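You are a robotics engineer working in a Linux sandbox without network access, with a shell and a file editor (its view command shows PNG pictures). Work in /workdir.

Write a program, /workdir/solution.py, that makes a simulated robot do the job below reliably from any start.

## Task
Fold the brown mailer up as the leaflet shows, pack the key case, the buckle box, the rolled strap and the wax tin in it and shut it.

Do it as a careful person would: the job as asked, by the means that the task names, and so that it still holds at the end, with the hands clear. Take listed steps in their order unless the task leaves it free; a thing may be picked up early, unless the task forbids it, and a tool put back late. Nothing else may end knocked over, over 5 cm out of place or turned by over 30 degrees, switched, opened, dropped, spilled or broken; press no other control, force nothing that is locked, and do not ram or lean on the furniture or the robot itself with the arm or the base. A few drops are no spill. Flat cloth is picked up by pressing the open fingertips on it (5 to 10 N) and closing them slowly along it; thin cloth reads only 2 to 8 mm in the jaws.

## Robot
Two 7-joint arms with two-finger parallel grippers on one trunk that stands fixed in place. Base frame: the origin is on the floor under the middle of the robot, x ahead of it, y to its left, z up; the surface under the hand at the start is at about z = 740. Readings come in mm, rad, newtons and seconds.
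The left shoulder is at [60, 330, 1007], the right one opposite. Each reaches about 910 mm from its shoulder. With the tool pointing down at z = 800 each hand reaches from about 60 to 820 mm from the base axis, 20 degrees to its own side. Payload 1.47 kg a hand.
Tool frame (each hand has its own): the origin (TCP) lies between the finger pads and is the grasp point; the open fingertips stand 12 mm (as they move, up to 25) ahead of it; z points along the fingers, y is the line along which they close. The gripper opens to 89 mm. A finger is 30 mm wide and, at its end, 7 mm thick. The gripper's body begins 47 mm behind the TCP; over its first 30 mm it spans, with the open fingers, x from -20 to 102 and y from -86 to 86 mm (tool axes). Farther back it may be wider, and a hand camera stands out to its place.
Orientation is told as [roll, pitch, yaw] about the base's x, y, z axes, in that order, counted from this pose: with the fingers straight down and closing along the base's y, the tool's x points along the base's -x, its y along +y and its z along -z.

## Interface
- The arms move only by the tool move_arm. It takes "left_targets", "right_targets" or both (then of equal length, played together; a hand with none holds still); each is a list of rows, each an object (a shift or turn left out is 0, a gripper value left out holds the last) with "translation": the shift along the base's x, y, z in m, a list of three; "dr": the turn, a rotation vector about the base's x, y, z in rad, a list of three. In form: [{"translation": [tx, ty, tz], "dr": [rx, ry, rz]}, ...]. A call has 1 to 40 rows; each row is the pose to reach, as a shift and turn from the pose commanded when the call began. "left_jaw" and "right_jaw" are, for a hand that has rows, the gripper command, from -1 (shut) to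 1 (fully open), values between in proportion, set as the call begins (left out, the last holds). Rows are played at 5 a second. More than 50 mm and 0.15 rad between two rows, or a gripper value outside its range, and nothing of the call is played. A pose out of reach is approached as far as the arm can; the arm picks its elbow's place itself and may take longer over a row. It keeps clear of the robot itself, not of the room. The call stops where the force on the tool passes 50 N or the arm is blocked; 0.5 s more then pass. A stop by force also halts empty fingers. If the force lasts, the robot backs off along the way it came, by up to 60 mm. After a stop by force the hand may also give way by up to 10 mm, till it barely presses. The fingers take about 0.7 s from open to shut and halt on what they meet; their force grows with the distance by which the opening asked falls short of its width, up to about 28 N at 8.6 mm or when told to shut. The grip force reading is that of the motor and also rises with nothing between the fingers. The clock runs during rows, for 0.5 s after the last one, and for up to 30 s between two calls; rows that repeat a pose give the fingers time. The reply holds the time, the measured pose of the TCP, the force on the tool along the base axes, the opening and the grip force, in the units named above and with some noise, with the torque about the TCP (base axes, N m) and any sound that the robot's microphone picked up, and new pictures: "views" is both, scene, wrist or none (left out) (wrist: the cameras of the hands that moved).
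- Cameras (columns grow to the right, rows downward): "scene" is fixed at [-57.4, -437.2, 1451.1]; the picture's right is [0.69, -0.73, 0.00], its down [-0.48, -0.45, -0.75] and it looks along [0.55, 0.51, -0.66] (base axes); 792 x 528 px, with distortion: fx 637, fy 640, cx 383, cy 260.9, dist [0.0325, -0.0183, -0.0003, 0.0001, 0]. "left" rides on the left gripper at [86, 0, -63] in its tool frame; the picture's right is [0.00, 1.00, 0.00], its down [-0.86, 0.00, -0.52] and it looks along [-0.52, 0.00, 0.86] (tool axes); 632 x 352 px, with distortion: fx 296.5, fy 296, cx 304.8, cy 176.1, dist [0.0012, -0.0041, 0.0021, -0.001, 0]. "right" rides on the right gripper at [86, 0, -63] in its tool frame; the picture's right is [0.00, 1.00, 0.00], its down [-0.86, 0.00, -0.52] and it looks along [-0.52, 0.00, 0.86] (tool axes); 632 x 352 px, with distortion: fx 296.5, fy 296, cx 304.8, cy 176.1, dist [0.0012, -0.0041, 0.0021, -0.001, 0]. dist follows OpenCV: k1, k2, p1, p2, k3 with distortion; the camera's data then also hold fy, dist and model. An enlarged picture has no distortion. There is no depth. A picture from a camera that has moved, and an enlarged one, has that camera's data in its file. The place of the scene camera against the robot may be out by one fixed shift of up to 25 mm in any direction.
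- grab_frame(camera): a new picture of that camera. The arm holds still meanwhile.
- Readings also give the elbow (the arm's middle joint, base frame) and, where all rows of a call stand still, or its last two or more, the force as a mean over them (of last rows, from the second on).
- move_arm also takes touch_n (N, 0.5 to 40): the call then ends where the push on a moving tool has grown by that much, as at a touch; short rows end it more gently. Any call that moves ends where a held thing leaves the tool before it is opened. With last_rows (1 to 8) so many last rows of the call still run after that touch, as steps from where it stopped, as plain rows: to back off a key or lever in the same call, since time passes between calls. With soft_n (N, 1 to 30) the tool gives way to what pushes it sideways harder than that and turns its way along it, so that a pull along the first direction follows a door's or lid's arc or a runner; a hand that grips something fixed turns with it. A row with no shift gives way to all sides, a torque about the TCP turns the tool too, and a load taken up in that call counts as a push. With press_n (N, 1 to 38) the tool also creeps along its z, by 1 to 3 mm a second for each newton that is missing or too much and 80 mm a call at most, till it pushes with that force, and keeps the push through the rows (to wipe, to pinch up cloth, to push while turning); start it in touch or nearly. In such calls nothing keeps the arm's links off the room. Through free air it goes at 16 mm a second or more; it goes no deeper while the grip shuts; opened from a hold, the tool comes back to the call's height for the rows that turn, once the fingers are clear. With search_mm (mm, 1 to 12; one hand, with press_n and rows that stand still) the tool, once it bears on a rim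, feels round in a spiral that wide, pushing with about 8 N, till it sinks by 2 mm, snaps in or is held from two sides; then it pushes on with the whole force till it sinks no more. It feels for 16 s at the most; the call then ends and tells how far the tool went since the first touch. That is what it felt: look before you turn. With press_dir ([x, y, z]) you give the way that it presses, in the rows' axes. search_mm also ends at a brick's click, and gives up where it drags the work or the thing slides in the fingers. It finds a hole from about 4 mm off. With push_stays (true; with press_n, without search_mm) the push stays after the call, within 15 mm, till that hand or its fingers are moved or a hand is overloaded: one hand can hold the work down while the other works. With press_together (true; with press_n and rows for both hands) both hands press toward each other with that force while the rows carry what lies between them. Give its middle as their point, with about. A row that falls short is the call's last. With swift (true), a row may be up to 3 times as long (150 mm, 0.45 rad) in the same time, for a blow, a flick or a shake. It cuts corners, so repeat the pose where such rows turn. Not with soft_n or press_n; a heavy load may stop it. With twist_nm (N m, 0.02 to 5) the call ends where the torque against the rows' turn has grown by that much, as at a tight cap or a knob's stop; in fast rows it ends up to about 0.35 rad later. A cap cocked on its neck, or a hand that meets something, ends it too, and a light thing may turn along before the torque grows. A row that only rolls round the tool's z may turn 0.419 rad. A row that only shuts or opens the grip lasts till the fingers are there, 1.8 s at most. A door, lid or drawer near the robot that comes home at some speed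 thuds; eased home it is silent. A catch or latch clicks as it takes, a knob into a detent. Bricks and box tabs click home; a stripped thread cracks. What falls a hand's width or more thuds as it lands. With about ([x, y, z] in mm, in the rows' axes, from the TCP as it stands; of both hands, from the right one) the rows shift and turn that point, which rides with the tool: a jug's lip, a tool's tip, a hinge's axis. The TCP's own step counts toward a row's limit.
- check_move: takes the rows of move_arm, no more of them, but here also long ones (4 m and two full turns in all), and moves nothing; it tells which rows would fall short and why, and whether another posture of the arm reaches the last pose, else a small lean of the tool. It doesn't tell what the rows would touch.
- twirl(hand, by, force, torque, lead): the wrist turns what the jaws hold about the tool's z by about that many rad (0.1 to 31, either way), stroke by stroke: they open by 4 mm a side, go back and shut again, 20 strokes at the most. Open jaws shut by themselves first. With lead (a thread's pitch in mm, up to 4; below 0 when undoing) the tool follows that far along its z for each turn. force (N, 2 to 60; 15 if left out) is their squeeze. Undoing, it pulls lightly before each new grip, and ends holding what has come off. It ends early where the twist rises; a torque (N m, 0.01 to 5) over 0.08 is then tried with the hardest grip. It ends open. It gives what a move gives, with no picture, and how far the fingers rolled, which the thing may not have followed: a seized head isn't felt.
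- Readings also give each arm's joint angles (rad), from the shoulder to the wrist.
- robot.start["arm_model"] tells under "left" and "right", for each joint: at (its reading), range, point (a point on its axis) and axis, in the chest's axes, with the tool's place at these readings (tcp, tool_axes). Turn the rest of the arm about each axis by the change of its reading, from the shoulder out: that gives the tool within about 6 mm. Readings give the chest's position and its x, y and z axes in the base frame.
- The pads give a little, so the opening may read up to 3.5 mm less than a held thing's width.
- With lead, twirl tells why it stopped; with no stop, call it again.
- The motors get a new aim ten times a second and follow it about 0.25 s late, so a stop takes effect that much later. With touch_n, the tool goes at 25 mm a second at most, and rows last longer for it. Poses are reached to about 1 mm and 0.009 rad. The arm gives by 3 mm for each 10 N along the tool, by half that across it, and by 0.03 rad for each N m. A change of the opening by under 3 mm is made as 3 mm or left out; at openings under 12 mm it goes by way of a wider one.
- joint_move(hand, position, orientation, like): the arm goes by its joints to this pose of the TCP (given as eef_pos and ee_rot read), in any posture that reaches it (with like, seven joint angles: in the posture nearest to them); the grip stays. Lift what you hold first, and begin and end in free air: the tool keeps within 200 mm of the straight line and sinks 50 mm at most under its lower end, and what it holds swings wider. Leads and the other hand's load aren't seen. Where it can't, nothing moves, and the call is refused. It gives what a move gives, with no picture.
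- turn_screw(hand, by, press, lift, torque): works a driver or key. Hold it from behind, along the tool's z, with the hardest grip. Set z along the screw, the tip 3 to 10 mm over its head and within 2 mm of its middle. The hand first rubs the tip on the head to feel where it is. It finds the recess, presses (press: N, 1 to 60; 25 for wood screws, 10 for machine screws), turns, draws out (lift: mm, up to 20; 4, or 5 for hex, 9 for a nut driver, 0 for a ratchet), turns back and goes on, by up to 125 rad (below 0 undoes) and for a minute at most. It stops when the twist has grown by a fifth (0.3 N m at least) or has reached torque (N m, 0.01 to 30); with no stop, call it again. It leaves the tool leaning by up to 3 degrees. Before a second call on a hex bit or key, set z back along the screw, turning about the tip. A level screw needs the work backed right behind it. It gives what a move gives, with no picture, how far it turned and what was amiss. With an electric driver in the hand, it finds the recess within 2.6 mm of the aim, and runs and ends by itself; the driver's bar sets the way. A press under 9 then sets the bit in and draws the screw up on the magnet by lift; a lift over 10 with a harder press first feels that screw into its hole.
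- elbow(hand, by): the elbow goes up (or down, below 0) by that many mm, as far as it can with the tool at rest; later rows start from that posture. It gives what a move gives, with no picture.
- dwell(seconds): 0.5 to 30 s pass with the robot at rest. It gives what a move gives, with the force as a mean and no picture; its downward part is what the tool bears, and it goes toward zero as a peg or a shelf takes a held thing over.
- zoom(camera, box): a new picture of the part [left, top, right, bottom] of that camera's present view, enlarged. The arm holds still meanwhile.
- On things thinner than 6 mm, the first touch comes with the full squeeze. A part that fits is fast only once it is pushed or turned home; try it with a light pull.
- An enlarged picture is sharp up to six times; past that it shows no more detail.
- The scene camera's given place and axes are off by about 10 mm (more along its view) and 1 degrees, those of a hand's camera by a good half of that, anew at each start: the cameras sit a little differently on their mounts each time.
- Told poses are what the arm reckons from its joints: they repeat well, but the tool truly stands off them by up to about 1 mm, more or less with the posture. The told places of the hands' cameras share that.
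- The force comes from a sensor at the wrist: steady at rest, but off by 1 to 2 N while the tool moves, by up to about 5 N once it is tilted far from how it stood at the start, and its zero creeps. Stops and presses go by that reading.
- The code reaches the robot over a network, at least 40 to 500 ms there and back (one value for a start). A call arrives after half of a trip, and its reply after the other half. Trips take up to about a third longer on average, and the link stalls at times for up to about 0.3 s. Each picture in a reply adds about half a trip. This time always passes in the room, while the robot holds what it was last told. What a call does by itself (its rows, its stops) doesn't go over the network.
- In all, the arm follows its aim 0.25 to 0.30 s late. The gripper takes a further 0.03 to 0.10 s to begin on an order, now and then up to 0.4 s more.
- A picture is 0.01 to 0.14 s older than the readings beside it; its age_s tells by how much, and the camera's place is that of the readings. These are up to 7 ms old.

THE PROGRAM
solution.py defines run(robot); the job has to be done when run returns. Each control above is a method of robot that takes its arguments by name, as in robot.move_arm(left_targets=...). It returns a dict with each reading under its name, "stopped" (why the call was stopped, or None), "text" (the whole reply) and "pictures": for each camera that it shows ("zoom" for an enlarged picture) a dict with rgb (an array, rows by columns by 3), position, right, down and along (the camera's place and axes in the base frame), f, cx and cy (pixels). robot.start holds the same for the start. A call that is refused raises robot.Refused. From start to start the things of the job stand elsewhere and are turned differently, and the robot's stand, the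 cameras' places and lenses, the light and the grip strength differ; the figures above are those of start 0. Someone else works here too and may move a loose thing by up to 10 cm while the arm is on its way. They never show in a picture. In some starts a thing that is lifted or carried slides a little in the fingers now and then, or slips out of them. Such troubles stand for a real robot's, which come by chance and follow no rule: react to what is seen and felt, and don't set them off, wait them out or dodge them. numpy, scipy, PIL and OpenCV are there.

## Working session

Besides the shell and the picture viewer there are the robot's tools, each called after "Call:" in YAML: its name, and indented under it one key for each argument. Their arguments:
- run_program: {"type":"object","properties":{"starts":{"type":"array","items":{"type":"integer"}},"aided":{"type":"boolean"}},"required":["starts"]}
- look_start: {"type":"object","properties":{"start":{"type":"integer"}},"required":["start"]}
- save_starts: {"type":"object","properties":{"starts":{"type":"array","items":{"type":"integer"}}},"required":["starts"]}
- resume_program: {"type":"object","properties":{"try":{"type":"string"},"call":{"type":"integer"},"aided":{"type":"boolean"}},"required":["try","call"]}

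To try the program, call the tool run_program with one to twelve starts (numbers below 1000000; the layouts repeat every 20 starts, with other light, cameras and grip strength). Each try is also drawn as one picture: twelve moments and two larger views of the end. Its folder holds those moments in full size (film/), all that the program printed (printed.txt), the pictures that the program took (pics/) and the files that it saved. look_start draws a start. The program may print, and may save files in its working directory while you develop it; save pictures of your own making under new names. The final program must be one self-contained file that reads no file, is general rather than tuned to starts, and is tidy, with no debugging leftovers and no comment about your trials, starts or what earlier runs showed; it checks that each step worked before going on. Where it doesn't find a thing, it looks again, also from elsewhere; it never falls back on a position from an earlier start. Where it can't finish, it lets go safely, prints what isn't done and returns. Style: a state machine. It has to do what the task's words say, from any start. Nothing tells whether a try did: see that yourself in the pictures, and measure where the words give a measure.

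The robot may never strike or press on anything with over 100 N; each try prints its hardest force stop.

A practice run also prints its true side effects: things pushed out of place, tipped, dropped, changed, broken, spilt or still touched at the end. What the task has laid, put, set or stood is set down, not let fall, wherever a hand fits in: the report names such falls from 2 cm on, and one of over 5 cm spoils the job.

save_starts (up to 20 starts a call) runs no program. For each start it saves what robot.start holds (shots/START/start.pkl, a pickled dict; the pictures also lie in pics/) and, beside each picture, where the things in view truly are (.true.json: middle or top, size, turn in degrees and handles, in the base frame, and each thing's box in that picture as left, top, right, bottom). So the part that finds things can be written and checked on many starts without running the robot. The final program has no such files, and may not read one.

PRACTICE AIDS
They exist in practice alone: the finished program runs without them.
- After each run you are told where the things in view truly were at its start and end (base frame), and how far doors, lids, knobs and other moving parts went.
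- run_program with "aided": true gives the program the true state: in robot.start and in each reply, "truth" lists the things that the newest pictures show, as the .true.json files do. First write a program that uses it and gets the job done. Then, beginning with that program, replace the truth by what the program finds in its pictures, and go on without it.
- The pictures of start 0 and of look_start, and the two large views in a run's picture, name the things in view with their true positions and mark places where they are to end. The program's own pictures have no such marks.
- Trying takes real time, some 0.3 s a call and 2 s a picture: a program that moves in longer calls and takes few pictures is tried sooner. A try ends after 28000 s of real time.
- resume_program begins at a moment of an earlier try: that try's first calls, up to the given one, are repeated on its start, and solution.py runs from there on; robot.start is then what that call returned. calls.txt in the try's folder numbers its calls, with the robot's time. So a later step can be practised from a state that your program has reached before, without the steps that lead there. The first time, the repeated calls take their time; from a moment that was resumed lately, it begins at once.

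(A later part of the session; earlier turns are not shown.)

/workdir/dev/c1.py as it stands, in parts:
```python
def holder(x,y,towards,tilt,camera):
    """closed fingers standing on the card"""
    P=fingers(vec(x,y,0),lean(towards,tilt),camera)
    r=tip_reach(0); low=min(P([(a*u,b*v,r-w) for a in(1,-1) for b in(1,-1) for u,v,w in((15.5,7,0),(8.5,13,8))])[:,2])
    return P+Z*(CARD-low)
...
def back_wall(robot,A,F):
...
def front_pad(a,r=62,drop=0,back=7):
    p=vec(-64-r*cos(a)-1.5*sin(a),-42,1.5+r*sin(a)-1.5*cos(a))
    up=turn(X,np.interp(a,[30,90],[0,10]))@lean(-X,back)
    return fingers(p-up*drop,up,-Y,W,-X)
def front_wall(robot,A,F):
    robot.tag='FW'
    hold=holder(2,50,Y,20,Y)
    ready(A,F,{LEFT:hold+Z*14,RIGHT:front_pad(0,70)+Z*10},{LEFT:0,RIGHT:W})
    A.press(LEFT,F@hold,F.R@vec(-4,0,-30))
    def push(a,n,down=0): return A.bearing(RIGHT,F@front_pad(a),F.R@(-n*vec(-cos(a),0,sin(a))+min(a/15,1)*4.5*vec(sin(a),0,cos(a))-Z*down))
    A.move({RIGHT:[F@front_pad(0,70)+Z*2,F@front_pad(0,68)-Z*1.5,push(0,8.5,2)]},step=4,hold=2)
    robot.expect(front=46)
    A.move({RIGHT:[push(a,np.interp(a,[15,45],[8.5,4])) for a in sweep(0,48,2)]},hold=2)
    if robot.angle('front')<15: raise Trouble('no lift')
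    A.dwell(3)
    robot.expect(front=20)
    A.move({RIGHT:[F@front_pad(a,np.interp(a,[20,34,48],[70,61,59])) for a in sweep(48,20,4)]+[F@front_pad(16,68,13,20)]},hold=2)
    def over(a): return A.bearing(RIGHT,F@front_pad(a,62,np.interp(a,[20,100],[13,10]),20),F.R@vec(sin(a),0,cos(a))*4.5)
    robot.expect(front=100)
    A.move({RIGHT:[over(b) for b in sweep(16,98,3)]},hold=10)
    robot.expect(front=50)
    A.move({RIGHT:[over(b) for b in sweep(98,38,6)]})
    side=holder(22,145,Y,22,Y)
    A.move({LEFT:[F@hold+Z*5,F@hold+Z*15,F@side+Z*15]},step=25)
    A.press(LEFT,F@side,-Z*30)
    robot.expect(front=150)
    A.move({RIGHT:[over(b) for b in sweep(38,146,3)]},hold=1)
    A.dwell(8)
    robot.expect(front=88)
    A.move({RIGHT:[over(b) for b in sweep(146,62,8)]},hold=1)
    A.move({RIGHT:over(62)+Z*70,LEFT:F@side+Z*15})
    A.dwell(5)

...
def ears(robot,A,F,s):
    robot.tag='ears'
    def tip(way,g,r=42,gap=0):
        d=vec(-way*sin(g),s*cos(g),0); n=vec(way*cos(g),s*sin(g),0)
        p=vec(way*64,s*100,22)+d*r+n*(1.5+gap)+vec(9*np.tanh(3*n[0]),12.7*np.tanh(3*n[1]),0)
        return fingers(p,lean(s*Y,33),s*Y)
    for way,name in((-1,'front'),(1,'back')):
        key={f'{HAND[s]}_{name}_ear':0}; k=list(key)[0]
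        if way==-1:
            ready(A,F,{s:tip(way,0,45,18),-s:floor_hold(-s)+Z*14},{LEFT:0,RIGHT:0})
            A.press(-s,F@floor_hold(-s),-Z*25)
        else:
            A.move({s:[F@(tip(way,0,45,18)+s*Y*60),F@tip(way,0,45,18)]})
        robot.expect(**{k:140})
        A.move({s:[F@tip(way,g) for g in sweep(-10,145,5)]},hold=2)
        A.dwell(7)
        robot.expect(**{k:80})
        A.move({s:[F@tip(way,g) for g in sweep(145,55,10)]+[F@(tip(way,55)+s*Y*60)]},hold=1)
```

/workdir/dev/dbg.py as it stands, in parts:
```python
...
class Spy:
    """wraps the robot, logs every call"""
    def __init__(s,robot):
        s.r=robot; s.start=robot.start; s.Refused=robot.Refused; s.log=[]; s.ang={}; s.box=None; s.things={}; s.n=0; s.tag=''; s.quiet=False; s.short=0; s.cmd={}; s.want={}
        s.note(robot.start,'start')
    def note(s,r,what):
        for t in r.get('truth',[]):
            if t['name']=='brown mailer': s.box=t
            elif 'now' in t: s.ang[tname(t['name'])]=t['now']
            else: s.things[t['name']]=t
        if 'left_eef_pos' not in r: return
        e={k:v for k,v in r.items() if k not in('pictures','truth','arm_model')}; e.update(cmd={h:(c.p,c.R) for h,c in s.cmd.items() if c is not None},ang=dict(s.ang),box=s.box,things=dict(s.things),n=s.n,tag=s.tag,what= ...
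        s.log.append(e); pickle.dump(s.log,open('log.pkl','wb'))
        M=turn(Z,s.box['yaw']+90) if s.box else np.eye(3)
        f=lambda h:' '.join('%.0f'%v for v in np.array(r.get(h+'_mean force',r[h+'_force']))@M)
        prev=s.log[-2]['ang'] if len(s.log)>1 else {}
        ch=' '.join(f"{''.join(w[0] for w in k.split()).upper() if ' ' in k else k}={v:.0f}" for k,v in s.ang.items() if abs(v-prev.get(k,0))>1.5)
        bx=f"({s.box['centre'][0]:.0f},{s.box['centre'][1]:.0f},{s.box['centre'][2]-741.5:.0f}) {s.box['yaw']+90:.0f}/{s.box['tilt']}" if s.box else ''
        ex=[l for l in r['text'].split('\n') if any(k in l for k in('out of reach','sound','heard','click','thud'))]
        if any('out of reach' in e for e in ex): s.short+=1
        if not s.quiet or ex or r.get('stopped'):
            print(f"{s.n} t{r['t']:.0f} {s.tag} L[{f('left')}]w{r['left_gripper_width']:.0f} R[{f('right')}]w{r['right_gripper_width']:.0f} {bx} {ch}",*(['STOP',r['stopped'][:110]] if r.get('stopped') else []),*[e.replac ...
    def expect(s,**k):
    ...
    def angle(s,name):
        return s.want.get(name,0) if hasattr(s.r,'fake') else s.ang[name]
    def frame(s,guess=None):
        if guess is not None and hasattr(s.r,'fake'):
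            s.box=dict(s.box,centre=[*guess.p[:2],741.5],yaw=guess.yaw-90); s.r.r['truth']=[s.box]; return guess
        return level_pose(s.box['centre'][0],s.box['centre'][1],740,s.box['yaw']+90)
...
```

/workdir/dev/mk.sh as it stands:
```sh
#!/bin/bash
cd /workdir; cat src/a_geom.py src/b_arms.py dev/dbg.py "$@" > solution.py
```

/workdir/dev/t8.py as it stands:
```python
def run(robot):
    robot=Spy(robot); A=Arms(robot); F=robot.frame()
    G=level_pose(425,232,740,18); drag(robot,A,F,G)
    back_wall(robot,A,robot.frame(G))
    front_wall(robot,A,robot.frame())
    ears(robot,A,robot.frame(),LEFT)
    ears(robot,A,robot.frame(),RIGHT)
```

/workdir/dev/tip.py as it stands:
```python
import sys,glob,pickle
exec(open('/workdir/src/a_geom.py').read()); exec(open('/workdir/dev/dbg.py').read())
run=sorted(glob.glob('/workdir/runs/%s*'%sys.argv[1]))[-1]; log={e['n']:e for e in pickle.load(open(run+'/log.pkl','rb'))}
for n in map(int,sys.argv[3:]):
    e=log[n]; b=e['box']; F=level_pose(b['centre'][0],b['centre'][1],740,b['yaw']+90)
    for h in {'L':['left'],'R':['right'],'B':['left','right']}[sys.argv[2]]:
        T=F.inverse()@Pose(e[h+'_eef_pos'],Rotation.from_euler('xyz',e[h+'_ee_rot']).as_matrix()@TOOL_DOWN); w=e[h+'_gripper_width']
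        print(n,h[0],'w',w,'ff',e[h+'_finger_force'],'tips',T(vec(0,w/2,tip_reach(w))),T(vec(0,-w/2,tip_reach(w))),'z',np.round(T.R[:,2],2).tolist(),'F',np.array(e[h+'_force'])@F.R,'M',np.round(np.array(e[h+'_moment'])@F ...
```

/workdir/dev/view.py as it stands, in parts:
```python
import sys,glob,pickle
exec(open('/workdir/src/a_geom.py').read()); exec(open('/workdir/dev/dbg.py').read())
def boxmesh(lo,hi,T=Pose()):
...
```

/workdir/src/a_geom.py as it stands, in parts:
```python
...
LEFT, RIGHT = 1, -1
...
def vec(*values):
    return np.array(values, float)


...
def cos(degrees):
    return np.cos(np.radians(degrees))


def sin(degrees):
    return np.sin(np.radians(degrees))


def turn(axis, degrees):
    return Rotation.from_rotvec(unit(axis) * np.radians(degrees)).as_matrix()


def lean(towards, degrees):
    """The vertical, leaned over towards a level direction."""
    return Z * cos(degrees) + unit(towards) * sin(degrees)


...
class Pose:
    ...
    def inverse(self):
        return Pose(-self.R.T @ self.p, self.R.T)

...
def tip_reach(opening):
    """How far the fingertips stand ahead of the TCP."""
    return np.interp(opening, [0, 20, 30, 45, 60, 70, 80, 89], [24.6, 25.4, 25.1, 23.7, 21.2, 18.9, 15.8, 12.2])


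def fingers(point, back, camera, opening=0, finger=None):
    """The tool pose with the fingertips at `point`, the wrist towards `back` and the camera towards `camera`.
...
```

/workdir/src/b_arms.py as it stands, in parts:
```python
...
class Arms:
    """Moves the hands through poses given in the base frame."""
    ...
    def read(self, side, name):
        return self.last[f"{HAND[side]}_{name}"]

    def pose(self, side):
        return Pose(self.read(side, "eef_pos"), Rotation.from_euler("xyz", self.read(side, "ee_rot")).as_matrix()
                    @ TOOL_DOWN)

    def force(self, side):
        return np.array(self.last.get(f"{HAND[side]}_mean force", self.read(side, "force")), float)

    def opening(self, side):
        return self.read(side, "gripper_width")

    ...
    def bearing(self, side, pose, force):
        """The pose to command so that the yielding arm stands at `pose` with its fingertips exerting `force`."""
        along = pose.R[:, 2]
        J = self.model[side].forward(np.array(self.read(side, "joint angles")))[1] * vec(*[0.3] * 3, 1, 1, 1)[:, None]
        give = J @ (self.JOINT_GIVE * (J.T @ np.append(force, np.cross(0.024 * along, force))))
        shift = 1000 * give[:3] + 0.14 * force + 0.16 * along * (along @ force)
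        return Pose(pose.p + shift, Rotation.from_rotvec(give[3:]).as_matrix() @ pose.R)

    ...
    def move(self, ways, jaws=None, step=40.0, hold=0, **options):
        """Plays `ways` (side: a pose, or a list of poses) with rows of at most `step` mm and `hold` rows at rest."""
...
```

```bash
cd /workdir; python3 - <<'EOF'
s=open('dev/c1.py').read()
a=s.index("        p=vec(way*64,s*100,22)"); b=s.index("    for way,name in")
s=s[:a]+"""        out=turn(Z,s*max(way,0)*np.interp(g,[40,130],[0,32]))@(s*Y)
        P=fingers(vec(way*64,s*100,28)+d*r+n*(1.5+gap),lean(out,33),out)
        return P+P.R[:,:2]@(vec(15.5,8)*np.tanh(3*n@P.R[:,:2]))*vec(1,1,0)-Z*6
"""+s[b:]
s=s.replace("side=holder(22,145,Y,22,Y)","side=holder(16,148,Y,22,Y)")
open('dev/c1.py','w').write(s)
EOF
dev/mk.sh dev/c1.py dev/t8.py; time python3 dev/fake.py 11 | tail -12
```

```text
t 291
17 BW L.rib/lid -4@12; L.rib/l wing -4@12
18 BW L.rib/l wing -0@40
20 BW L.rib/l wing -3@2; L.blackbox/tuck 2@12
25 BW L.rib/l wing -4@31
40 FW R.rib/front -4@17
42 FW L.knuck/l wing 3@4
46 FW R.link/lid 2@37; R.rib/front 2@37
58 ears L.rib/l front ear 0@3; L.link/l front ear 2@33
62 ears L.rib/l back ear -0@3
72 ears R.rib/r front ear -0@33
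76 ears R.rib/r back ear -0@3; R.inlink/r front ear 0@27
real	0m31.220s
user	0m31.306s
sys	0m0.080s
```

Call:
run_program:
  starts: [11]
  aided: true

```text
start 11: the program crashed; ended at 16 s after 6 calls; force stops 0; side effects: none; picture: runs/030_start11/film.png
truly, at the start (base frame, mm): brown mailer middle [425.0, 232.0, 741.0], turned -107.0 degrees; key case middle [456.0, -230.0, 758.0], turned 82.0 degrees; brown mailer inside top [428.0, 231.0, 743.0], turned -107.0 degrees; buckle box middle [547.0, -245.0, 759.0], turned 82.0 degrees; rolled strap middle [560.0, -149.0, 759.0], turned 82.0 degrees; wax tin middle [470.0, -130.0, 758.0], turned 82.0 degrees; spares board middle [513.0, -195.0, 744.0], turned 82.0 degrees; brown mailer back wall middle [516.0, 203.0, 741.0], turned to -0.0 degrees (shut 90.0, open 0.0); brown mailer right outer wall middle [384.0, 103.0, 741.0], turned to 0.0 degrees (shut 90.0, open 0.0); brown mailer front wall middle [334.0, 261.0, 741.0], turned to 0.0 degrees (shut 90.0, open 0.0); brown mailer right back ear middle [476.0, 81.0, 741.0], turned to 0.0 degrees (shut 90.0, open 0.0); brown mailer right front ear middle [296.0, 138.0, 741.0], turned to -0.0 degrees (shut 90.0, open 0.0); brown mailer right wall top middle [374.0, 70.0, 741.0], turned to 0.0 degrees (shut 90.0, open 0.0); brown mailer left outer wall middle [465.0, 361.0, 741.0], turned to 0.0 degrees (shut 90.0, open 0.0); brown mailer right inner wall middle [363.0, 37.0, 741.0], turned to 0.0 degrees (shut 90.0, open 0.0); brown mailer left back ear middle [553.0, 326.0, 741.0], turned to 0.0 degrees (shut 90.0, open 0.0)
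truly, at the end (base frame, mm): brown mailer middle [427.0, 232.0, 742.0], turned -72.0 degrees; key case middle [456.0, -230.0, 758.0], turned 82.0 degrees; brown mailer inside top [431.0, 233.0, 743.0], turned -72.0 degrees; buckle box middle [547.0, -245.0, 759.0], turned 82.0 degrees; rolled strap middle [560.0, -149.0, 759.0], turned 82.0 degrees; wax tin middle [470.0, -130.0, 758.0], turned 82.0 degrees; brown mailer right back ear middle [555.0, 138.0, 742.0], turned to 0.0 degrees (shut 90.0, open 0.0); brown mailer left front ear middle [298.0, 326.0, 742.0], turned to 0.1 degrees (shut 90.0, open 0.0); brown mailer right wall top middle [478.0, 70.0, 742.0], turned to 0.0 degrees (shut 90.0, open 0.0); brown mailer left wall top middle [375.0, 394.0, 742.0], turned to 0.0 degrees (shut 90.0, open 0.0); brown mailer right inner wall middle [488.0, 38.0, 742.0], turned to 0.0 degrees (shut 90.0, open 0.0); brown mailer right outer wall middle [468.0, 104.0, 742.0], turned to -0.0 degrees (shut 90.0, open 0.0); brown mailer left inner wall middle [365.0, 427.0, 742.0], turned to 0.0 degrees (shut 90.0, open 0.0); brown mailer left outer wall middle [386.0, 361.0, 742.0], turned to 0.0 degrees (shut 90.0, open 0.0); brown mailer right lid wing middle [643.0, 180.0, 742.0], turned to 0.0 degrees (shut 90.0, open 0.0); brown mailer back wall middle [518.0, 261.0, 741.0], turned to 0.0 degrees (shut 90.0, open 0.0)
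truly, parts that move: brown mailer back wall turns from 90 (shut) to 0 (open) degrees: -0 at the start, -0 to -0 on the way, 0 at the end; brown mailer right outer wall turns from 90 (shut) to 0 (open) degrees: 0 at the start, 0 to 0 on the way, -0 at the end; brown mailer front wall turns from 90 (shut) to 0 (open) degrees: 0 at the start, -0.1 to 0 on the way, -0.1 at the end; brown mailer right back ear turns from 90 (shut) to 0 (open) degrees: 0 at the start, 0 to 0 on the way, 0 at the end; brown mailer right front ear turns from 90 (shut) to 0 (open) degrees: -0 at the start, -0 to -0 on the way, -0 at the end; brown mailer right wall top turns from 90 (shut) to 0 (open) degrees: 0 at the start, 0 to 0 on the way, 0 at the end; brown mailer left outer wall turns from 90 (shut) to 0 (open) degrees: 0 at the start, 0 to 0 on the way, 0 at the end; brown mailer right inner wall turns from 90 (shut) to 0 (open) degrees: 0 at the start, 0 to 0 on the way, 0 at the end
0 t0  L[0 0 0]w89 R[0 0 0]w89 (425,232,-0) -17/0 
1 t3 drag L[-0 -0 -0]w89 R[0 0 0]w89 (425,232,-0) -17/0 
2 t8 drag L[-0 -0 -0]w89 R[0 0 0]w89 (425,232,-0) -17/0 
3 t10 drag L[-0 -1 0]w0 R[0 0 0]w0 (425,232,-0) -17/0 
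4 t12 drag L[-2 0 3]w0 R[1 -2 3]w0 (425,232,-0) -17/0 
5 t14 drag L[1 1 4]w0 R[-1 -2 4]w0 (427,232,0) 18/0 
6 t16 drag L[-0 -0 0]w0 R[-0 0 0]w0 (427,232,0) 18/0 
Traceback (most recent call last):
  File "solution.py", line 454, in run
    back_wall(robot,A,robot.frame(G))
                      ~~~~~~~~~~~^^^
  File "solution.py", line 326, in frame
    s.box=dict(s.box,centre=[*guess.p[:2],741.5],yaw=guess.yaw-90); s.r.r['truth']=[s.box]; return guess
                                                                    ~~~~~^^^^^^^^^
TypeError: 'function' object does not support item assignment
```

```bash
cd /workdir; sed -i "s/hasattr(s.r,'fake')/(getattr(s.r,'fake',0) is True)/g" dev/dbg.py
cat > dev/t8.py <<'EOF'
def run(robot):
    robot=Spy(robot); A=Arms(robot); F=robot.frame()
    back_wall(robot,A,robot.frame())
    front_wall(robot,A,robot.frame())
    ears(robot,A,robot.frame(),LEFT)
    ears(robot,A,robot.frame(),RIGHT)
EOF
python3 - <<'EOF'
s=open('/workdir/dev/dbg.py').read()
s=s.replace("""        if not s.quiet or ex or r.get('stopped'):
""","""        line=(ch,bx,[np.round(np.array(r[h+'_force'])/3).tolist() for h in('left','right')]); same=line[1:]==getattr(s,'line',line[:1])[1:] and not ch; s.line=line
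        if (not s.quiet and not same) or ex or r.get('stopped'):
""")
open('/workdir/dev/dbg.py','w').write(s)
EOF
dev/mk.sh dev/c1.py dev/t8.py; NOC=1 python3 dev/fake.py 11 030 6
```

```text
0 t16  L[-0 -0 0]w0 R[-0 0 0]w0 (427,232,0) 18/0 
left min [-0.6, -0.8, -0.4, 1.7, -0.1, 0.4, -0.1] max [0.0, 0.6, 0.2, 3.0, 1.7, 1.3, 2.1]
right min [0.4, 0.0, -0.4, 1.3, -0.6, -0.0, -0.9] max [1.5, 0.8, 0.2, 2.4, 1.1, 1.1, 2.6]
t 287
```

Call:
resume_program:
  try: "030_start11"
  call: 6
  aided: true

```text
start 11: the program crashed; ended at 16 s after 0 calls; force stops 0; side effects: none; picture: runs/031_start11/film.png
truly, at the start (base frame, mm): brown mailer middle [425.0, 232.0, 741.0], turned -107.0 degrees; key case middle [456.0, -230.0, 758.0], turned 82.0 degrees; brown mailer inside top [428.0, 231.0, 743.0], turned -107.0 degrees; buckle box middle [547.0, -245.0, 759.0], turned 82.0 degrees; rolled strap middle [560.0, -149.0, 759.0], turned 82.0 degrees; wax tin middle [470.0, -130.0, 758.0], turned 82.0 degrees; spares board middle [513.0, -195.0, 744.0], turned 82.0 degrees; brown mailer back wall middle [516.0, 203.0, 741.0], turned to -0.0 degrees (shut 90.0, open 0.0); brown mailer right outer wall middle [384.0, 103.0, 741.0], turned to 0.0 degrees (shut 90.0, open 0.0); brown mailer front wall middle [334.0, 261.0, 741.0], turned to 0.0 degrees (shut 90.0, open 0.0); brown mailer right back ear middle [476.0, 81.0, 741.0], turned to 0.0 degrees (shut 90.0, open 0.0); brown mailer right front ear middle [296.0, 138.0, 741.0], turned to -0.0 degrees (shut 90.0, open 0.0); brown mailer right wall top middle [374.0, 70.0, 741.0], turned to 0.0 degrees (shut 90.0, open 0.0); brown mailer left outer wall middle [465.0, 361.0, 741.0], turned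 to 0.0 degrees (shut 90.0, open 0.0); brown mailer right inner wall middle [363.0, 37.0, 741.0], turned to 0.0 degrees (shut 90.0, open 0.0); brown mailer left back ear middle [553.0, 326.0, 741.0], turned to 0.0 degrees (shut 90.0, open 0.0)
truly, at the end (base frame, mm): brown mailer middle [427.0, 232.0, 742.0], turned -72.0 degrees; key case middle [456.0, -230.0, 758.0], turned 82.0 degrees; brown mailer inside top [431.0, 233.0, 743.0], turned -72.0 degrees; buckle box middle [547.0, -245.0, 759.0], turned 82.0 degrees; rolled strap middle [560.0, -149.0, 759.0], turned 82.0 degrees; wax tin middle [470.0, -130.0, 758.0], turned 82.0 degrees; brown mailer right back ear middle [555.0, 138.0, 742.0], turned to 0.0 degrees (shut 90.0, open 0.0); brown mailer left front ear middle [298.0, 326.0, 742.0], turned to 0.1 degrees (shut 90.0, open 0.0); brown mailer right wall top middle [478.0, 70.0, 742.0], turned to 0.0 degrees (shut 90.0, open 0.0); brown mailer left wall top middle [375.0, 394.0, 742.0], turned to 0.0 degrees (shut 90.0, open 0.0); brown mailer right inner wall middle [488.0, 38.0, 742.0], turned to 0.0 degrees (shut 90.0, open 0.0); brown mailer right outer wall middle [468.0, 104.0, 742.0], turned to -0.0 degrees (shut 90.0, open 0.0); brown mailer left inner wall middle [365.0, 427.0, 742.0], turned to 0.0 degrees (shut 90.0, open 0.0); brown mailer left outer wall middle [386.0, 361.0, 742.0], turned to 0.0 degrees (shut 90.0, open 0.0); brown mailer right lid wing middle [643.0, 180.0, 742.0], turned to 0.0 degrees (shut 90.0, open 0.0); brown mailer back wall middle [518.0, 261.0, 741.0], turned to 0.0 degrees (shut 90.0, open 0.0)
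truly, parts that move: brown mailer back wall turns from 90 (shut) to 0 (open) degrees: -0 at the start, -0 to -0 on the way, 0 at the end; brown mailer right outer wall turns from 90 (shut) to 0 (open) degrees: 0 at the start, 0 to 0 on the way, -0 at the end; brown mailer front wall turns from 90 (shut) to 0 (open) degrees: 0 at the start, -0.1 to 0 on the way, -0.1 at the end; brown mailer right back ear turns from 90 (shut) to 0 (open) degrees: 0 at the start, 0 to 0 on the way, 0 at the end; brown mailer right front ear turns from 90 (shut) to 0 (open) degrees: -0 at the start, -0 to -0 on the way, -0 at the end; brown mailer right wall top turns from 90 (shut) to 0 (open) degrees: 0 at the start, 0 to 0 on the way, 0 at the end; brown mailer left outer wall turns from 90 (shut) to 0 (open) degrees: 0 at the start, 0 to 0 on the way, 0 at the end; brown mailer right inner wall turns from 90 (shut) to 0 (open) degrees: 0 at the start, 0 to 0 on the way, 0 at the end
Traceback (most recent call last):
  File "solution.py", line 453, in run
    robot=Spy(robot); A=Arms(robot); F=robot.frame()
  File "solution.py", line 302, in __init__
    s.note(robot.start,'start')
    ~~~~~~^^^^^^^^^^^^^^^^^^^^^
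  File "solution.py", line 318, in note
    line=(ch,bx,[np.round(np.array(r[h+'_force'])/3).tolist() for h in('left','right')]); same=line[1:]==getattr(s,'line',line[:1])[1:] and not ch; s.line=line
                                                                                                         ~~~~~~~~~~~~~~~~~~~~~~~~~~^^^^
TypeError: 'function' object is not subscriptable
```

```bash
cd /workdir; sed -i "s/s.cmd={}; s.want={}/s.cmd={}; s.want={}; s.line=(0,)/; s/getattr(s,'line',line\[:1\])/s.line/" dev/dbg.py; dev/mk.sh dev/c1.py dev/t8.py; NOC=1 python3 dev/fake.py 11 030 6; grep -n "getattr\|hasattr" dev/dbg.py | cut -c1-150
```

```text
0 t16  L[-0 -0 0]w0 R[-0 0 0]w0 (427,232,0) 18/0 
left min [-0.6, -0.8, -0.4, 1.7, -0.1, 0.4, -0.1] max [0.0, 0.6, 0.2, 3.0, 1.7, 1.3, 2.1]
right min [0.4, 0.0, -0.4, 1.3, -0.6, -0.0, -0.9] max [1.5, 0.8, 0.2, 2.4, 1.1, 1.1, 2.6]
t 287
38:        return s.want.get(name,0) if (getattr(s.r,'fake',0) is True) else s.ang[name]
40:        if guess is not None and (getattr(s.r,'fake',0) is True):
43:    def __getattr__(s,name):
44:        f=getattr(s.r,name)
47:            if (getattr(s.r,'fake',0) is True): s.r.want=s.want; s.r.tag=s.tag
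```

Call:
resume_program:
  try: "030_start11"
  call: 6
  aided: true

```text
start 11: the program crashed; ended at 113 s after 31 calls; force stops 0; side effects: mailer is still touched; picture: runs/032_start11/film.png
truly, at the start (base frame, mm): brown mailer middle [425.0, 232.0, 741.0], turned -107.0 degrees; key case middle [456.0, -230.0, 758.0], turned 82.0 degrees; brown mailer inside top [428.0, 231.0, 743.0], turned -107.0 degrees; buckle box middle [547.0, -245.0, 759.0], turned 82.0 degrees; rolled strap middle [560.0, -149.0, 759.0], turned 82.0 degrees; wax tin middle [470.0, -130.0, 758.0], turned 82.0 degrees; spares board middle [513.0, -195.0, 744.0], turned 82.0 degrees; brown mailer back wall middle [516.0, 203.0, 741.0], turned to -0.0 degrees (shut 90.0, open 0.0); brown mailer right outer wall middle [384.0, 103.0, 741.0], turned to 0.0 degrees (shut 90.0, open 0.0); brown mailer front wall middle [334.0, 261.0, 741.0], turned to 0.0 degrees (shut 90.0, open 0.0); brown mailer right back ear middle [476.0, 81.0, 741.0], turned to 0.0 degrees (shut 90.0, open 0.0); brown mailer right front ear middle [296.0, 138.0, 741.0], turned to -0.0 degrees (shut 90.0, open 0.0); brown mailer right wall top middle [374.0, 70.0, 741.0], turned to 0.0 degrees (shut 90.0, open 0.0); brown mailer left outer wall middle [465.0, 361.0, 741.0], turned to 0.0 degrees (shut 90.0, open 0.0); brown mailer right inner wall middle [363.0, 37.0, 741.0], turned to 0.0 degrees (shut 90.0, open 0.0); brown mailer left back ear middle [553.0, 326.0, 741.0], turned to 0.0 degrees (shut 90.0, open 0.0)
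truly, at the end (base frame, mm): brown mailer middle [426.0, 232.0, 741.0], turned -72.0 degrees; key case middle [456.0, -230.0, 758.0], turned 82.0 degrees; brown mailer inside top [429.0, 233.0, 743.0], turned -72.0 degrees; buckle box middle [547.0, -245.0, 759.0], turned 82.0 degrees; rolled strap middle [560.0, -149.0, 759.0], turned 82.0 degrees; wax tin middle [470.0, -130.0, 758.0], turned 82.0 degrees; brown mailer left outer wall middle [383.0, 360.0, 742.0], turned to 0.1 degrees (shut 90.0, open 0.0); brown mailer front wall middle [335.0, 202.0, 741.0], turned to 0.0 degrees (shut 90.0, open 0.0); brown mailer back wall middle [493.0, 254.0, 772.0], turned to 76.3 degrees (shut 90.0, open 0.0); brown mailer left back ear middle [453.0, 376.0, 771.0], turned to -1.1 degrees (shut 90.0, open 0.0); brown mailer right front ear middle [376.0, 80.0, 742.0], turned to 0.3 degrees (shut 90.0, open 0.0); brown mailer left wall top middle [372.0, 393.0, 742.0], turned to 0.0 degrees (shut 90.0, open 0.0); brown mailer left front ear middle [296.0, 324.0, 742.0], turned to 0.1 degrees (shut 90.0, open 0.0); brown mailer left lid wing middle [463.0, 366.0, 866.0], turned to 1.5 degrees (shut 90.0, open 0.0); brown mailer lid middle [500.0, 256.0, 865.0], turned to 14.4 degrees (shut 90.0, open 0.0); brown mailer right outer wall middle [468.0, 104.0, 742.0], turned to 0.1 degrees (shut 90.0, open 0.0)
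truly, parts that move: brown mailer back wall turns from 90 (shut) to 0 (open) degrees: -0 at the start, -0 to 102.8 on the way, 76.3 at the end; brown mailer right outer wall turns from 90 (shut) to 0 (open) degrees: 0 at the start, 0 to 0.1 on the way, 0.1 at the end; brown mailer front wall turns from 90 (shut) to 0 (open) degrees: 0 at the start, -0.1 to 0.1 on the way, 0 at the end; brown mailer right back ear turns from 90 (shut) to 0 (open) degrees: 0 at the start, -6.8 to 0 on the way, -1.1 at the end; brown mailer right front ear turns from 90 (shut) to 0 (open) degrees: -0 at the start, -0 to 0.3 on the way, 0.3 at the end; brown mailer right wall top turns from 90 (shut) to 0 (open) degrees: 0 at the start, -0.7 to 0 on the way, -0.5 at the end; brown mailer left outer wall turns from 90 (shut) to 0 (open) degrees: 0 at the start, 0 to 0.1 on the way, 0.1 at the end; brown mailer right inner wall turns from 90 (shut) to 0 (open) degrees: 0 at the start, 0 to 0.8 on the way, 0.5 at the end
0 t16  L[-0 -0 0]w0 R[-0 0 0]w0 (427,232,0) 18/0 
6 t30 BW L[-1 -0 -0]w60 R[-1 -0 19]w0 (427,232,-0) 18/0 
7 t31 BW L[-1 -0 -0]w60 R[-3 -0 28]w0 (427,232,-0) 18/0 
8 t33 BW L[8 1 1]w62 R[-3 -1 28]w0 (427,232,-0) 18/0 
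9 t41 BW L[3 1 2]w61 R[-3 -1 28]w0 (426,233,-0) 18/0 back=42 LW=4 lid=14
10 t45 BW L[3 1 2]w61 R[-3 -0 28]w0 (426,233,-0) 18/0 
11 t48 BW L[-1 -0 0]w60 R[-3 -0 28]w0 (426,233,-0) 18/0 back=12 LW=1 lid=-1
12 t57 BW L[0 0 0]w60 R[-3 -0 28]w0 (427,233,-0) 18/0 back=103 LW=5 lid=8
14 t61 BW L[-1 -0 -0]w60 R[-3 -0 28]w0 (427,233,-0) 18/0 back=49 LW=1 lid=1
15 t66 BW L[-1 -0 -0]w60 R[-0 0 0]w0 (426,232,-0) 18/0 
17 t68 BW L[-1 -0 -0]w60 R[-2 -1 20]w0 (426,232,0) 18/0 
18 t70 BW L[-1 -0 -0]w60 R[-1 0 29]w0 (426,232,0) 18/0 
19 t78 BW L[1 1 1]w61 R[-1 0 29]w0 (425,232,0) 18/0 RBE=-6 LW=12 lid=30
21 t90 BW L[-1 -0 -0]w60 R[-1 0 29]w0 (425,232,0) 18/0 RBE=-1 back=76 LW=2 lid=14
22 t92 BW L[-1 -0 -0]w60 R[-0 0 -0]w0 (425,232,0) 18/0 
28 t104 FW L[-2 2 28]w0 R[-0 -0 0]w60 (425,232,-0) 18/0 
29 t105 FW L[3 0 29]w0 R[-0 0 0]w60 (425,232,-0) 18/0 
30 t107 FW L[4 0 29]w0 R[-7 0 3]w62 (425,232,-0) 18/0 
31 t113 FW L[4 -0 29]w0 R[-0 0 0]w60 (426,232,-0) 18/0 
Traceback (most recent call last):
  File "solution.py", line 455, in run
    front_wall(robot,A,robot.frame())
    ~~~~~~~~~~^^^^^^^^^^^^^^^^^^^^^^^
  File "solution.py", line 403, in front_wall
    if robot.angle('front')<15: raise Trouble('no lift')
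                                ^^^^^^^^^^^^^^^^^^^^^^^^
<run_path>.Trouble: no lift
```

```bash
cd /workdir; python3 dev/tip.py 032 R 29 30 31;  python3 dev/tip.py 032 L 7 8; python3 dev/view.py run=032 s=0.8 19; python3 dev/comp.py 8
```

```text
29 r w 60.1 ff 0.1 tips [-133.9  -42.1   10.1] [-74.2 -42.1  17.4] z [0.12, 0.0, -0.99] F [-0.3  0.1  0.3] M [0.0, -0.03, -0.01]
30 r w 61.7 ff 4.2 tips [-126.2  -42.6    0.5] [-64.9 -42.7   7.7] z [0.12, 0.0, -0.99] F [-7.1  0.2  3.2] M [-0.03, 0.22, -0.02]
31 r w 60.1 ff 0.2 tips [-102.9  -42.6   48.2] [-43.3 -42.9  55.9] z [0.13, 0.05, -0.99] F [-0.3  0.1  0. ] M [-0.0, -0.04, -0.01]
7 l w 60.5 ff 0.0 tips [243.7 116.6  11. ] [187.1  96.2  17.2] z [-0.1, -0.03, -0.99] F [-0.8 -0.3 -0.3] M [0.04, -0.12, 0.0]
8 l w 62.0 ff 4.1 tips [237.  115.6   0.8] [178.8  95.1   6.9] z [-0.09, -0.03, -1.0] F [7.9 0.6 0.9] M [0.05, -0.27, -0.05]
19 BW {'right back ear': -5.8, 'back': 48.5, 'left wing': 11.9, 'lid': 30.4}
   L tip [-120.1  111.9   68.1] []
   R tip [ -14.5 -198.8    2.7] [(-1.9, 'plate1', 'right inner'), (-0.0, 'plate-1', 'right inner'), (0.7, 'plate1', 'table'), (2.6, 'plate-1', 'table'), (4.0, 'rib1', 'right inner')]
   gap (np.float64(262.7), 'blackbox', 'knuck-1')
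1/k [0.71 0.82 1.48 1.32 0.   1.15 0.  ] extra [0.29 0.14 0.02]
032 6 r [-1.  -0.6 19.1] d [ 1.76  6.1  15.9   3.69 -3.71 -1.81] err [ 0.16 -0.38 -0.36  1.21  0.03  2.2 ]
032 7 r [-2.3 -1.2 28. ] d [ 1.84  8.86 23.01  6.89 -5.17 -0.76] err [ 0.31 -0.53 -0.51 -0.09  0.21  1.3 ]
032 8 l [7.3 3.  0.9] d [ 4.16  2.61  3.69  1.7  -3.84  0.84] err [ 0.3  -0.19 -0.24 -0.22 -0.46 -0.4 ]
032 17 r [-1.5 -1.5 19.6] d [ 5.    3.14 13.46  4.05 -3.98 -0.53] err [-0.46 -0.22 -0.65 -1.15 -0.51  0.68]
032 18 r [-1.1  0.  28.6] d [ 7.93  5.5  19.77  5.86 -6.72 -0.46] err [-0.84  0.09 -0.34 -0.67 -0.45  0.82]
032 28 l [-2.4  1.8 27.8] d [ 5.56  1.51 11.67  1.6  -4.33  0.75] err [ 0.39  0.44  1.13 -0.1  -0.86  0.02]
032 29 l [ 3.2  1.3 29. ] d [ 9.43  1.88 14.16  1.59 -7.4   1.26] err [ 0.16  0.12  0.68  0.13 -0.18 -0.73]
032 30 r [-6.8 -2.   3.2] d [-4.82 -0.29 -0.55 -0.74  3.15  1.91] err [ 0.09  1.03  0.97 -0.14 -1.04 -0.38]
rms 0.5625920306158423
```

View /workdir/pics/v.png

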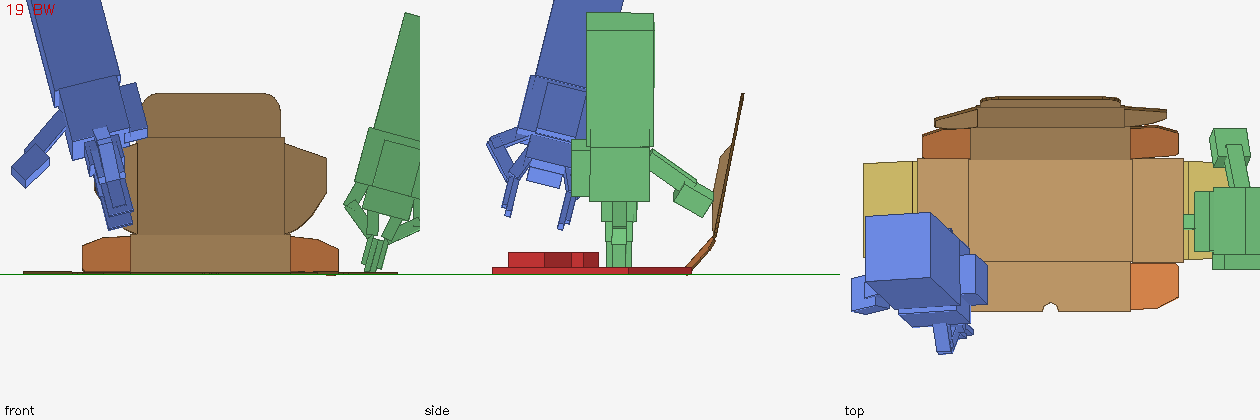

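```bash
cd /workdir; cat > dev/t9.py <<'EOF'
def run(robot):
    robot=Spy(robot); A=Arms(robot); F=robot.frame()
    def push(a,n,down=0): return A.bearing(RIGHT,F@front_pad(a),F.R@(-n*vec(-cos(a),0,sin(a))+min(a/15,1)*4.5*vec(sin(a),0,cos(a))-Z*down))
    def sh(a):
        P=F.inverse()@A.pose(RIGHT); w=A.opening(RIGHT); print(a,A.force(RIGHT)@F.R,P(vec(0,w/2,tip_reach(w))),robot.ang['front'],A.force(LEFT)@F.R)
    robot.quiet=True
    A.move({RIGHT:[F@front_pad(0,70)+Z*2,F@front_pad(0,68)-Z*1.5,push(0,13,2)]},step=4,hold=2); sh(0)
    for a,n in ((1,13),(3,13),(6,13),(10,13),(15,13),(20,12),(20,10),(20,8),(20,6),(20,5),(20,4),(20,3),(20,2)):
        A.move({RIGHT:[push(a,n)]},step=2,hold=2); sh((a,n))
EOF
dev/mk.sh dev/c1.py dev/t9.py; NOC=1 python3 dev/fake.py 11 032 29 | tail -2
```

```text
right min [1.2, 0.5, -0.2, 1.9, -0.0, 0.6, 2.3] max [1.2, 0.6, -0.1, 2.0, -0.0, 0.6, 2.4]
t 126
```

Call:
resume_program:
  try: "032_start11"
  call: 35
  aided: true

```text
start 11: the program ran to its end; ended at 125 s after 14 calls; force stops 0; side effects: mailer is still touched; picture: runs/033_start11/film.png
truly, at the start (base frame, mm): brown mailer middle [425.0, 232.0, 741.0], turned -107.0 degrees; key case middle [456.0, -230.0, 758.0], turned 82.0 degrees; brown mailer inside top [428.0, 231.0, 743.0], turned -107.0 degrees; buckle box middle [547.0, -245.0, 759.0], turned 82.0 degrees; rolled strap middle [560.0, -149.0, 759.0], turned 82.0 degrees; wax tin middle [470.0, -130.0, 758.0], turned 82.0 degrees; spares board middle [513.0, -195.0, 744.0], turned 82.0 degrees; brown mailer back wall middle [516.0, 203.0, 741.0], turned to -0.0 degrees (shut 90.0, open 0.0); brown mailer right outer wall middle [384.0, 103.0, 741.0], turned to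 0.0 degrees (shut 90.0, open 0.0); brown mailer front wall middle [334.0, 261.0, 741.0], turned to 0.0 degrees (shut 90.0, open 0.0); brown mailer right back ear middle [476.0, 81.0, 741.0], turned to 0.0 degrees (shut 90.0, open 0.0); brown mailer right front ear middle [296.0, 138.0, 741.0], turned to -0.0 degrees (shut 90.0, open 0.0); brown mailer right wall top middle [374.0, 70.0, 741.0], turned to 0.0 degrees (shut 90.0, open 0.0); brown mailer left outer wall middle [465.0, 361.0, 741.0], turned to 0.0 degrees (shut 90.0, open 0.0); brown mailer right inner wall middle [363.0, 37.0, 741.0], turned to 0.0 degrees (shut 90.0, open 0.0); brown mailer left back ear middle [553.0, 326.0, 741.0], turned to 0.0 degrees (shut 90.0, open 0.0)
truly, at the end (base frame, mm): brown mailer middle [427.0, 232.0, 741.0], turned -71.0 degrees; key case middle [456.0, -230.0, 758.0], turned 82.0 degrees; brown mailer inside top [430.0, 234.0, 743.0], turned -71.0 degrees; buckle box middle [547.0, -245.0, 759.0], turned 82.0 degrees; rolled strap middle [560.0, -149.0, 759.0], turned 82.0 degrees; wax tin middle [470.0, -130.0, 758.0], turned 82.0 degrees; brown mailer front wall middle [336.0, 201.0, 742.0], turned to 0.0 degrees (shut 90.0, open 0.0); brown mailer left outer wall middle [383.0, 360.0, 742.0], turned to 0.1 degrees (shut 90.0, open 0.0); brown mailer back wall middle [494.0, 255.0, 772.0], turned to 76.3 degrees (shut 90.0, open 0.0); brown mailer right front ear middle [379.0, 80.0, 742.0], turned to 0.3 degrees (shut 90.0, open 0.0); brown mailer left back ear middle [453.0, 377.0, 771.0], turned to -1.1 degrees (shut 90.0, open 0.0); brown mailer left wall top middle [372.0, 393.0, 742.0], turned to 0.0 degrees (shut 90.0, open 0.0); brown mailer left front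 ear middle [296.0, 323.0, 742.0], turned to 0.1 degrees (shut 90.0, open 0.0); brown mailer left lid wing middle [462.0, 367.0, 866.0], turned to 1.4 degrees (shut 90.0, open 0.0); brown mailer lid middle [500.0, 258.0, 865.0], turned to 14.4 degrees (shut 90.0, open 0.0); brown mailer right outer wall middle [470.0, 105.0, 742.0], turned to 0.2 degrees (shut 90.0, open 0.0)
truly, parts that move: brown mailer back wall turns from 90 (shut) to 0 (open) degrees: -0 at the start, -0 to 102.8 on the way, 76.3 at the end; brown mailer right outer wall turns from 90 (shut) to 0 (open) degrees: 0 at the start, 0 to 0.2 on the way, 0.2 at the end; brown mailer front wall turns from 90 (shut) to 0 (open) degrees: 0 at the start, -0.1 to 13.9 on the way, 0 at the end; brown mailer right back ear turns from 90 (shut) to 0 (open) degrees: 0 at the start, -6.8 to 0 on the way, -1.1 at the end; brown mailer right front ear turns from 90 (shut) to 0 (open) degrees: -0 at the start, -0 to 0.3 on the way, 0.3 at the end; brown mailer right wall top turns from 90 (shut) to 0 (open) degrees: 0 at the start, -0.7 to 0 on the way, -0.5 at the end; brown mailer left outer wall turns from 90 (shut) to 0 (open) degrees: 0 at the start, 0 to 0.1 on the way, 0.1 at the end; brown mailer right inner wall turns from 90 (shut) to 0 (open) degrees: 0 at the start, 0 to 0.8 on the way, 0.5 at the end
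0 t105  L[3 0 29]w0 R[-0 0 0]w60 (425,232,-0) 18/0 back=76 lid=14
0 [-10.2  -0.7   2.3] [-125.6  -43.2    0.6] 0.0 [ 3.9  0.2 28.4]
(1, 13) [-9.9 -1.2  0.1] [-124.9  -43.7    1. ] 0.4 [ 4.3  0.3 28.3]
(3, 13) [-9.3 -1.1  0. ] [-124.6  -44.     3.6] 2.8 [ 4.4  0.4 28.2]
(6, 13) [-9.  -0.9 -0.8] [-124.3  -44.1    6.4] 5.4 [ 4.4  0.4 28.2]
(10, 13) [-9.  -1.3 -1.2] [-123.4  -44.5   11. ] 9.6 [ 4.5  0.4 28.1]
(15, 13) [-8.7 -1.6 -2.1] [-122.1  -44.4   15.7] 13.9 [ 4.7  0.4 28. ]
(20, 12) [-0.1  0.2  0.3] [-113.1  -43.4   24.4] 0.0 [ 4.4  0.3 28.4]
(20, 10) [-0.3  0.3  0.2] [-115.   -43.3   24.4] 0.0 [ 4.4  0.4 28.4]
(20, 8) [-0.2  0.2  0.2] [-116.2  -43.3   24.5] 0.0 [ 4.3  0.3 28.4]
(20, 6) [-0.1  0.2  0.1] [-117.   -41.9   24.7] 0.0 [ 4.2  0.3 28.4]
(20, 5) [-0.1  0.2  0. ] [-117.1  -41.9   24.7] 0.0 [ 4.2  0.3 28.4]
(20, 4) [-0.2  0.2  0.1] [-118.4  -41.8   24.9] 0.0 [ 4.2  0.4 28.5]
(20, 3) [-0.2  0.2  0.1] [-118.3  -41.8   24.9] 0.0 [ 4.1  0.4 28.4]
(20, 2) [-0.4  0.2 -0. ] [-119.5  -41.4   24.5] 0.0 [ 4.1  0.3 28.4]
```

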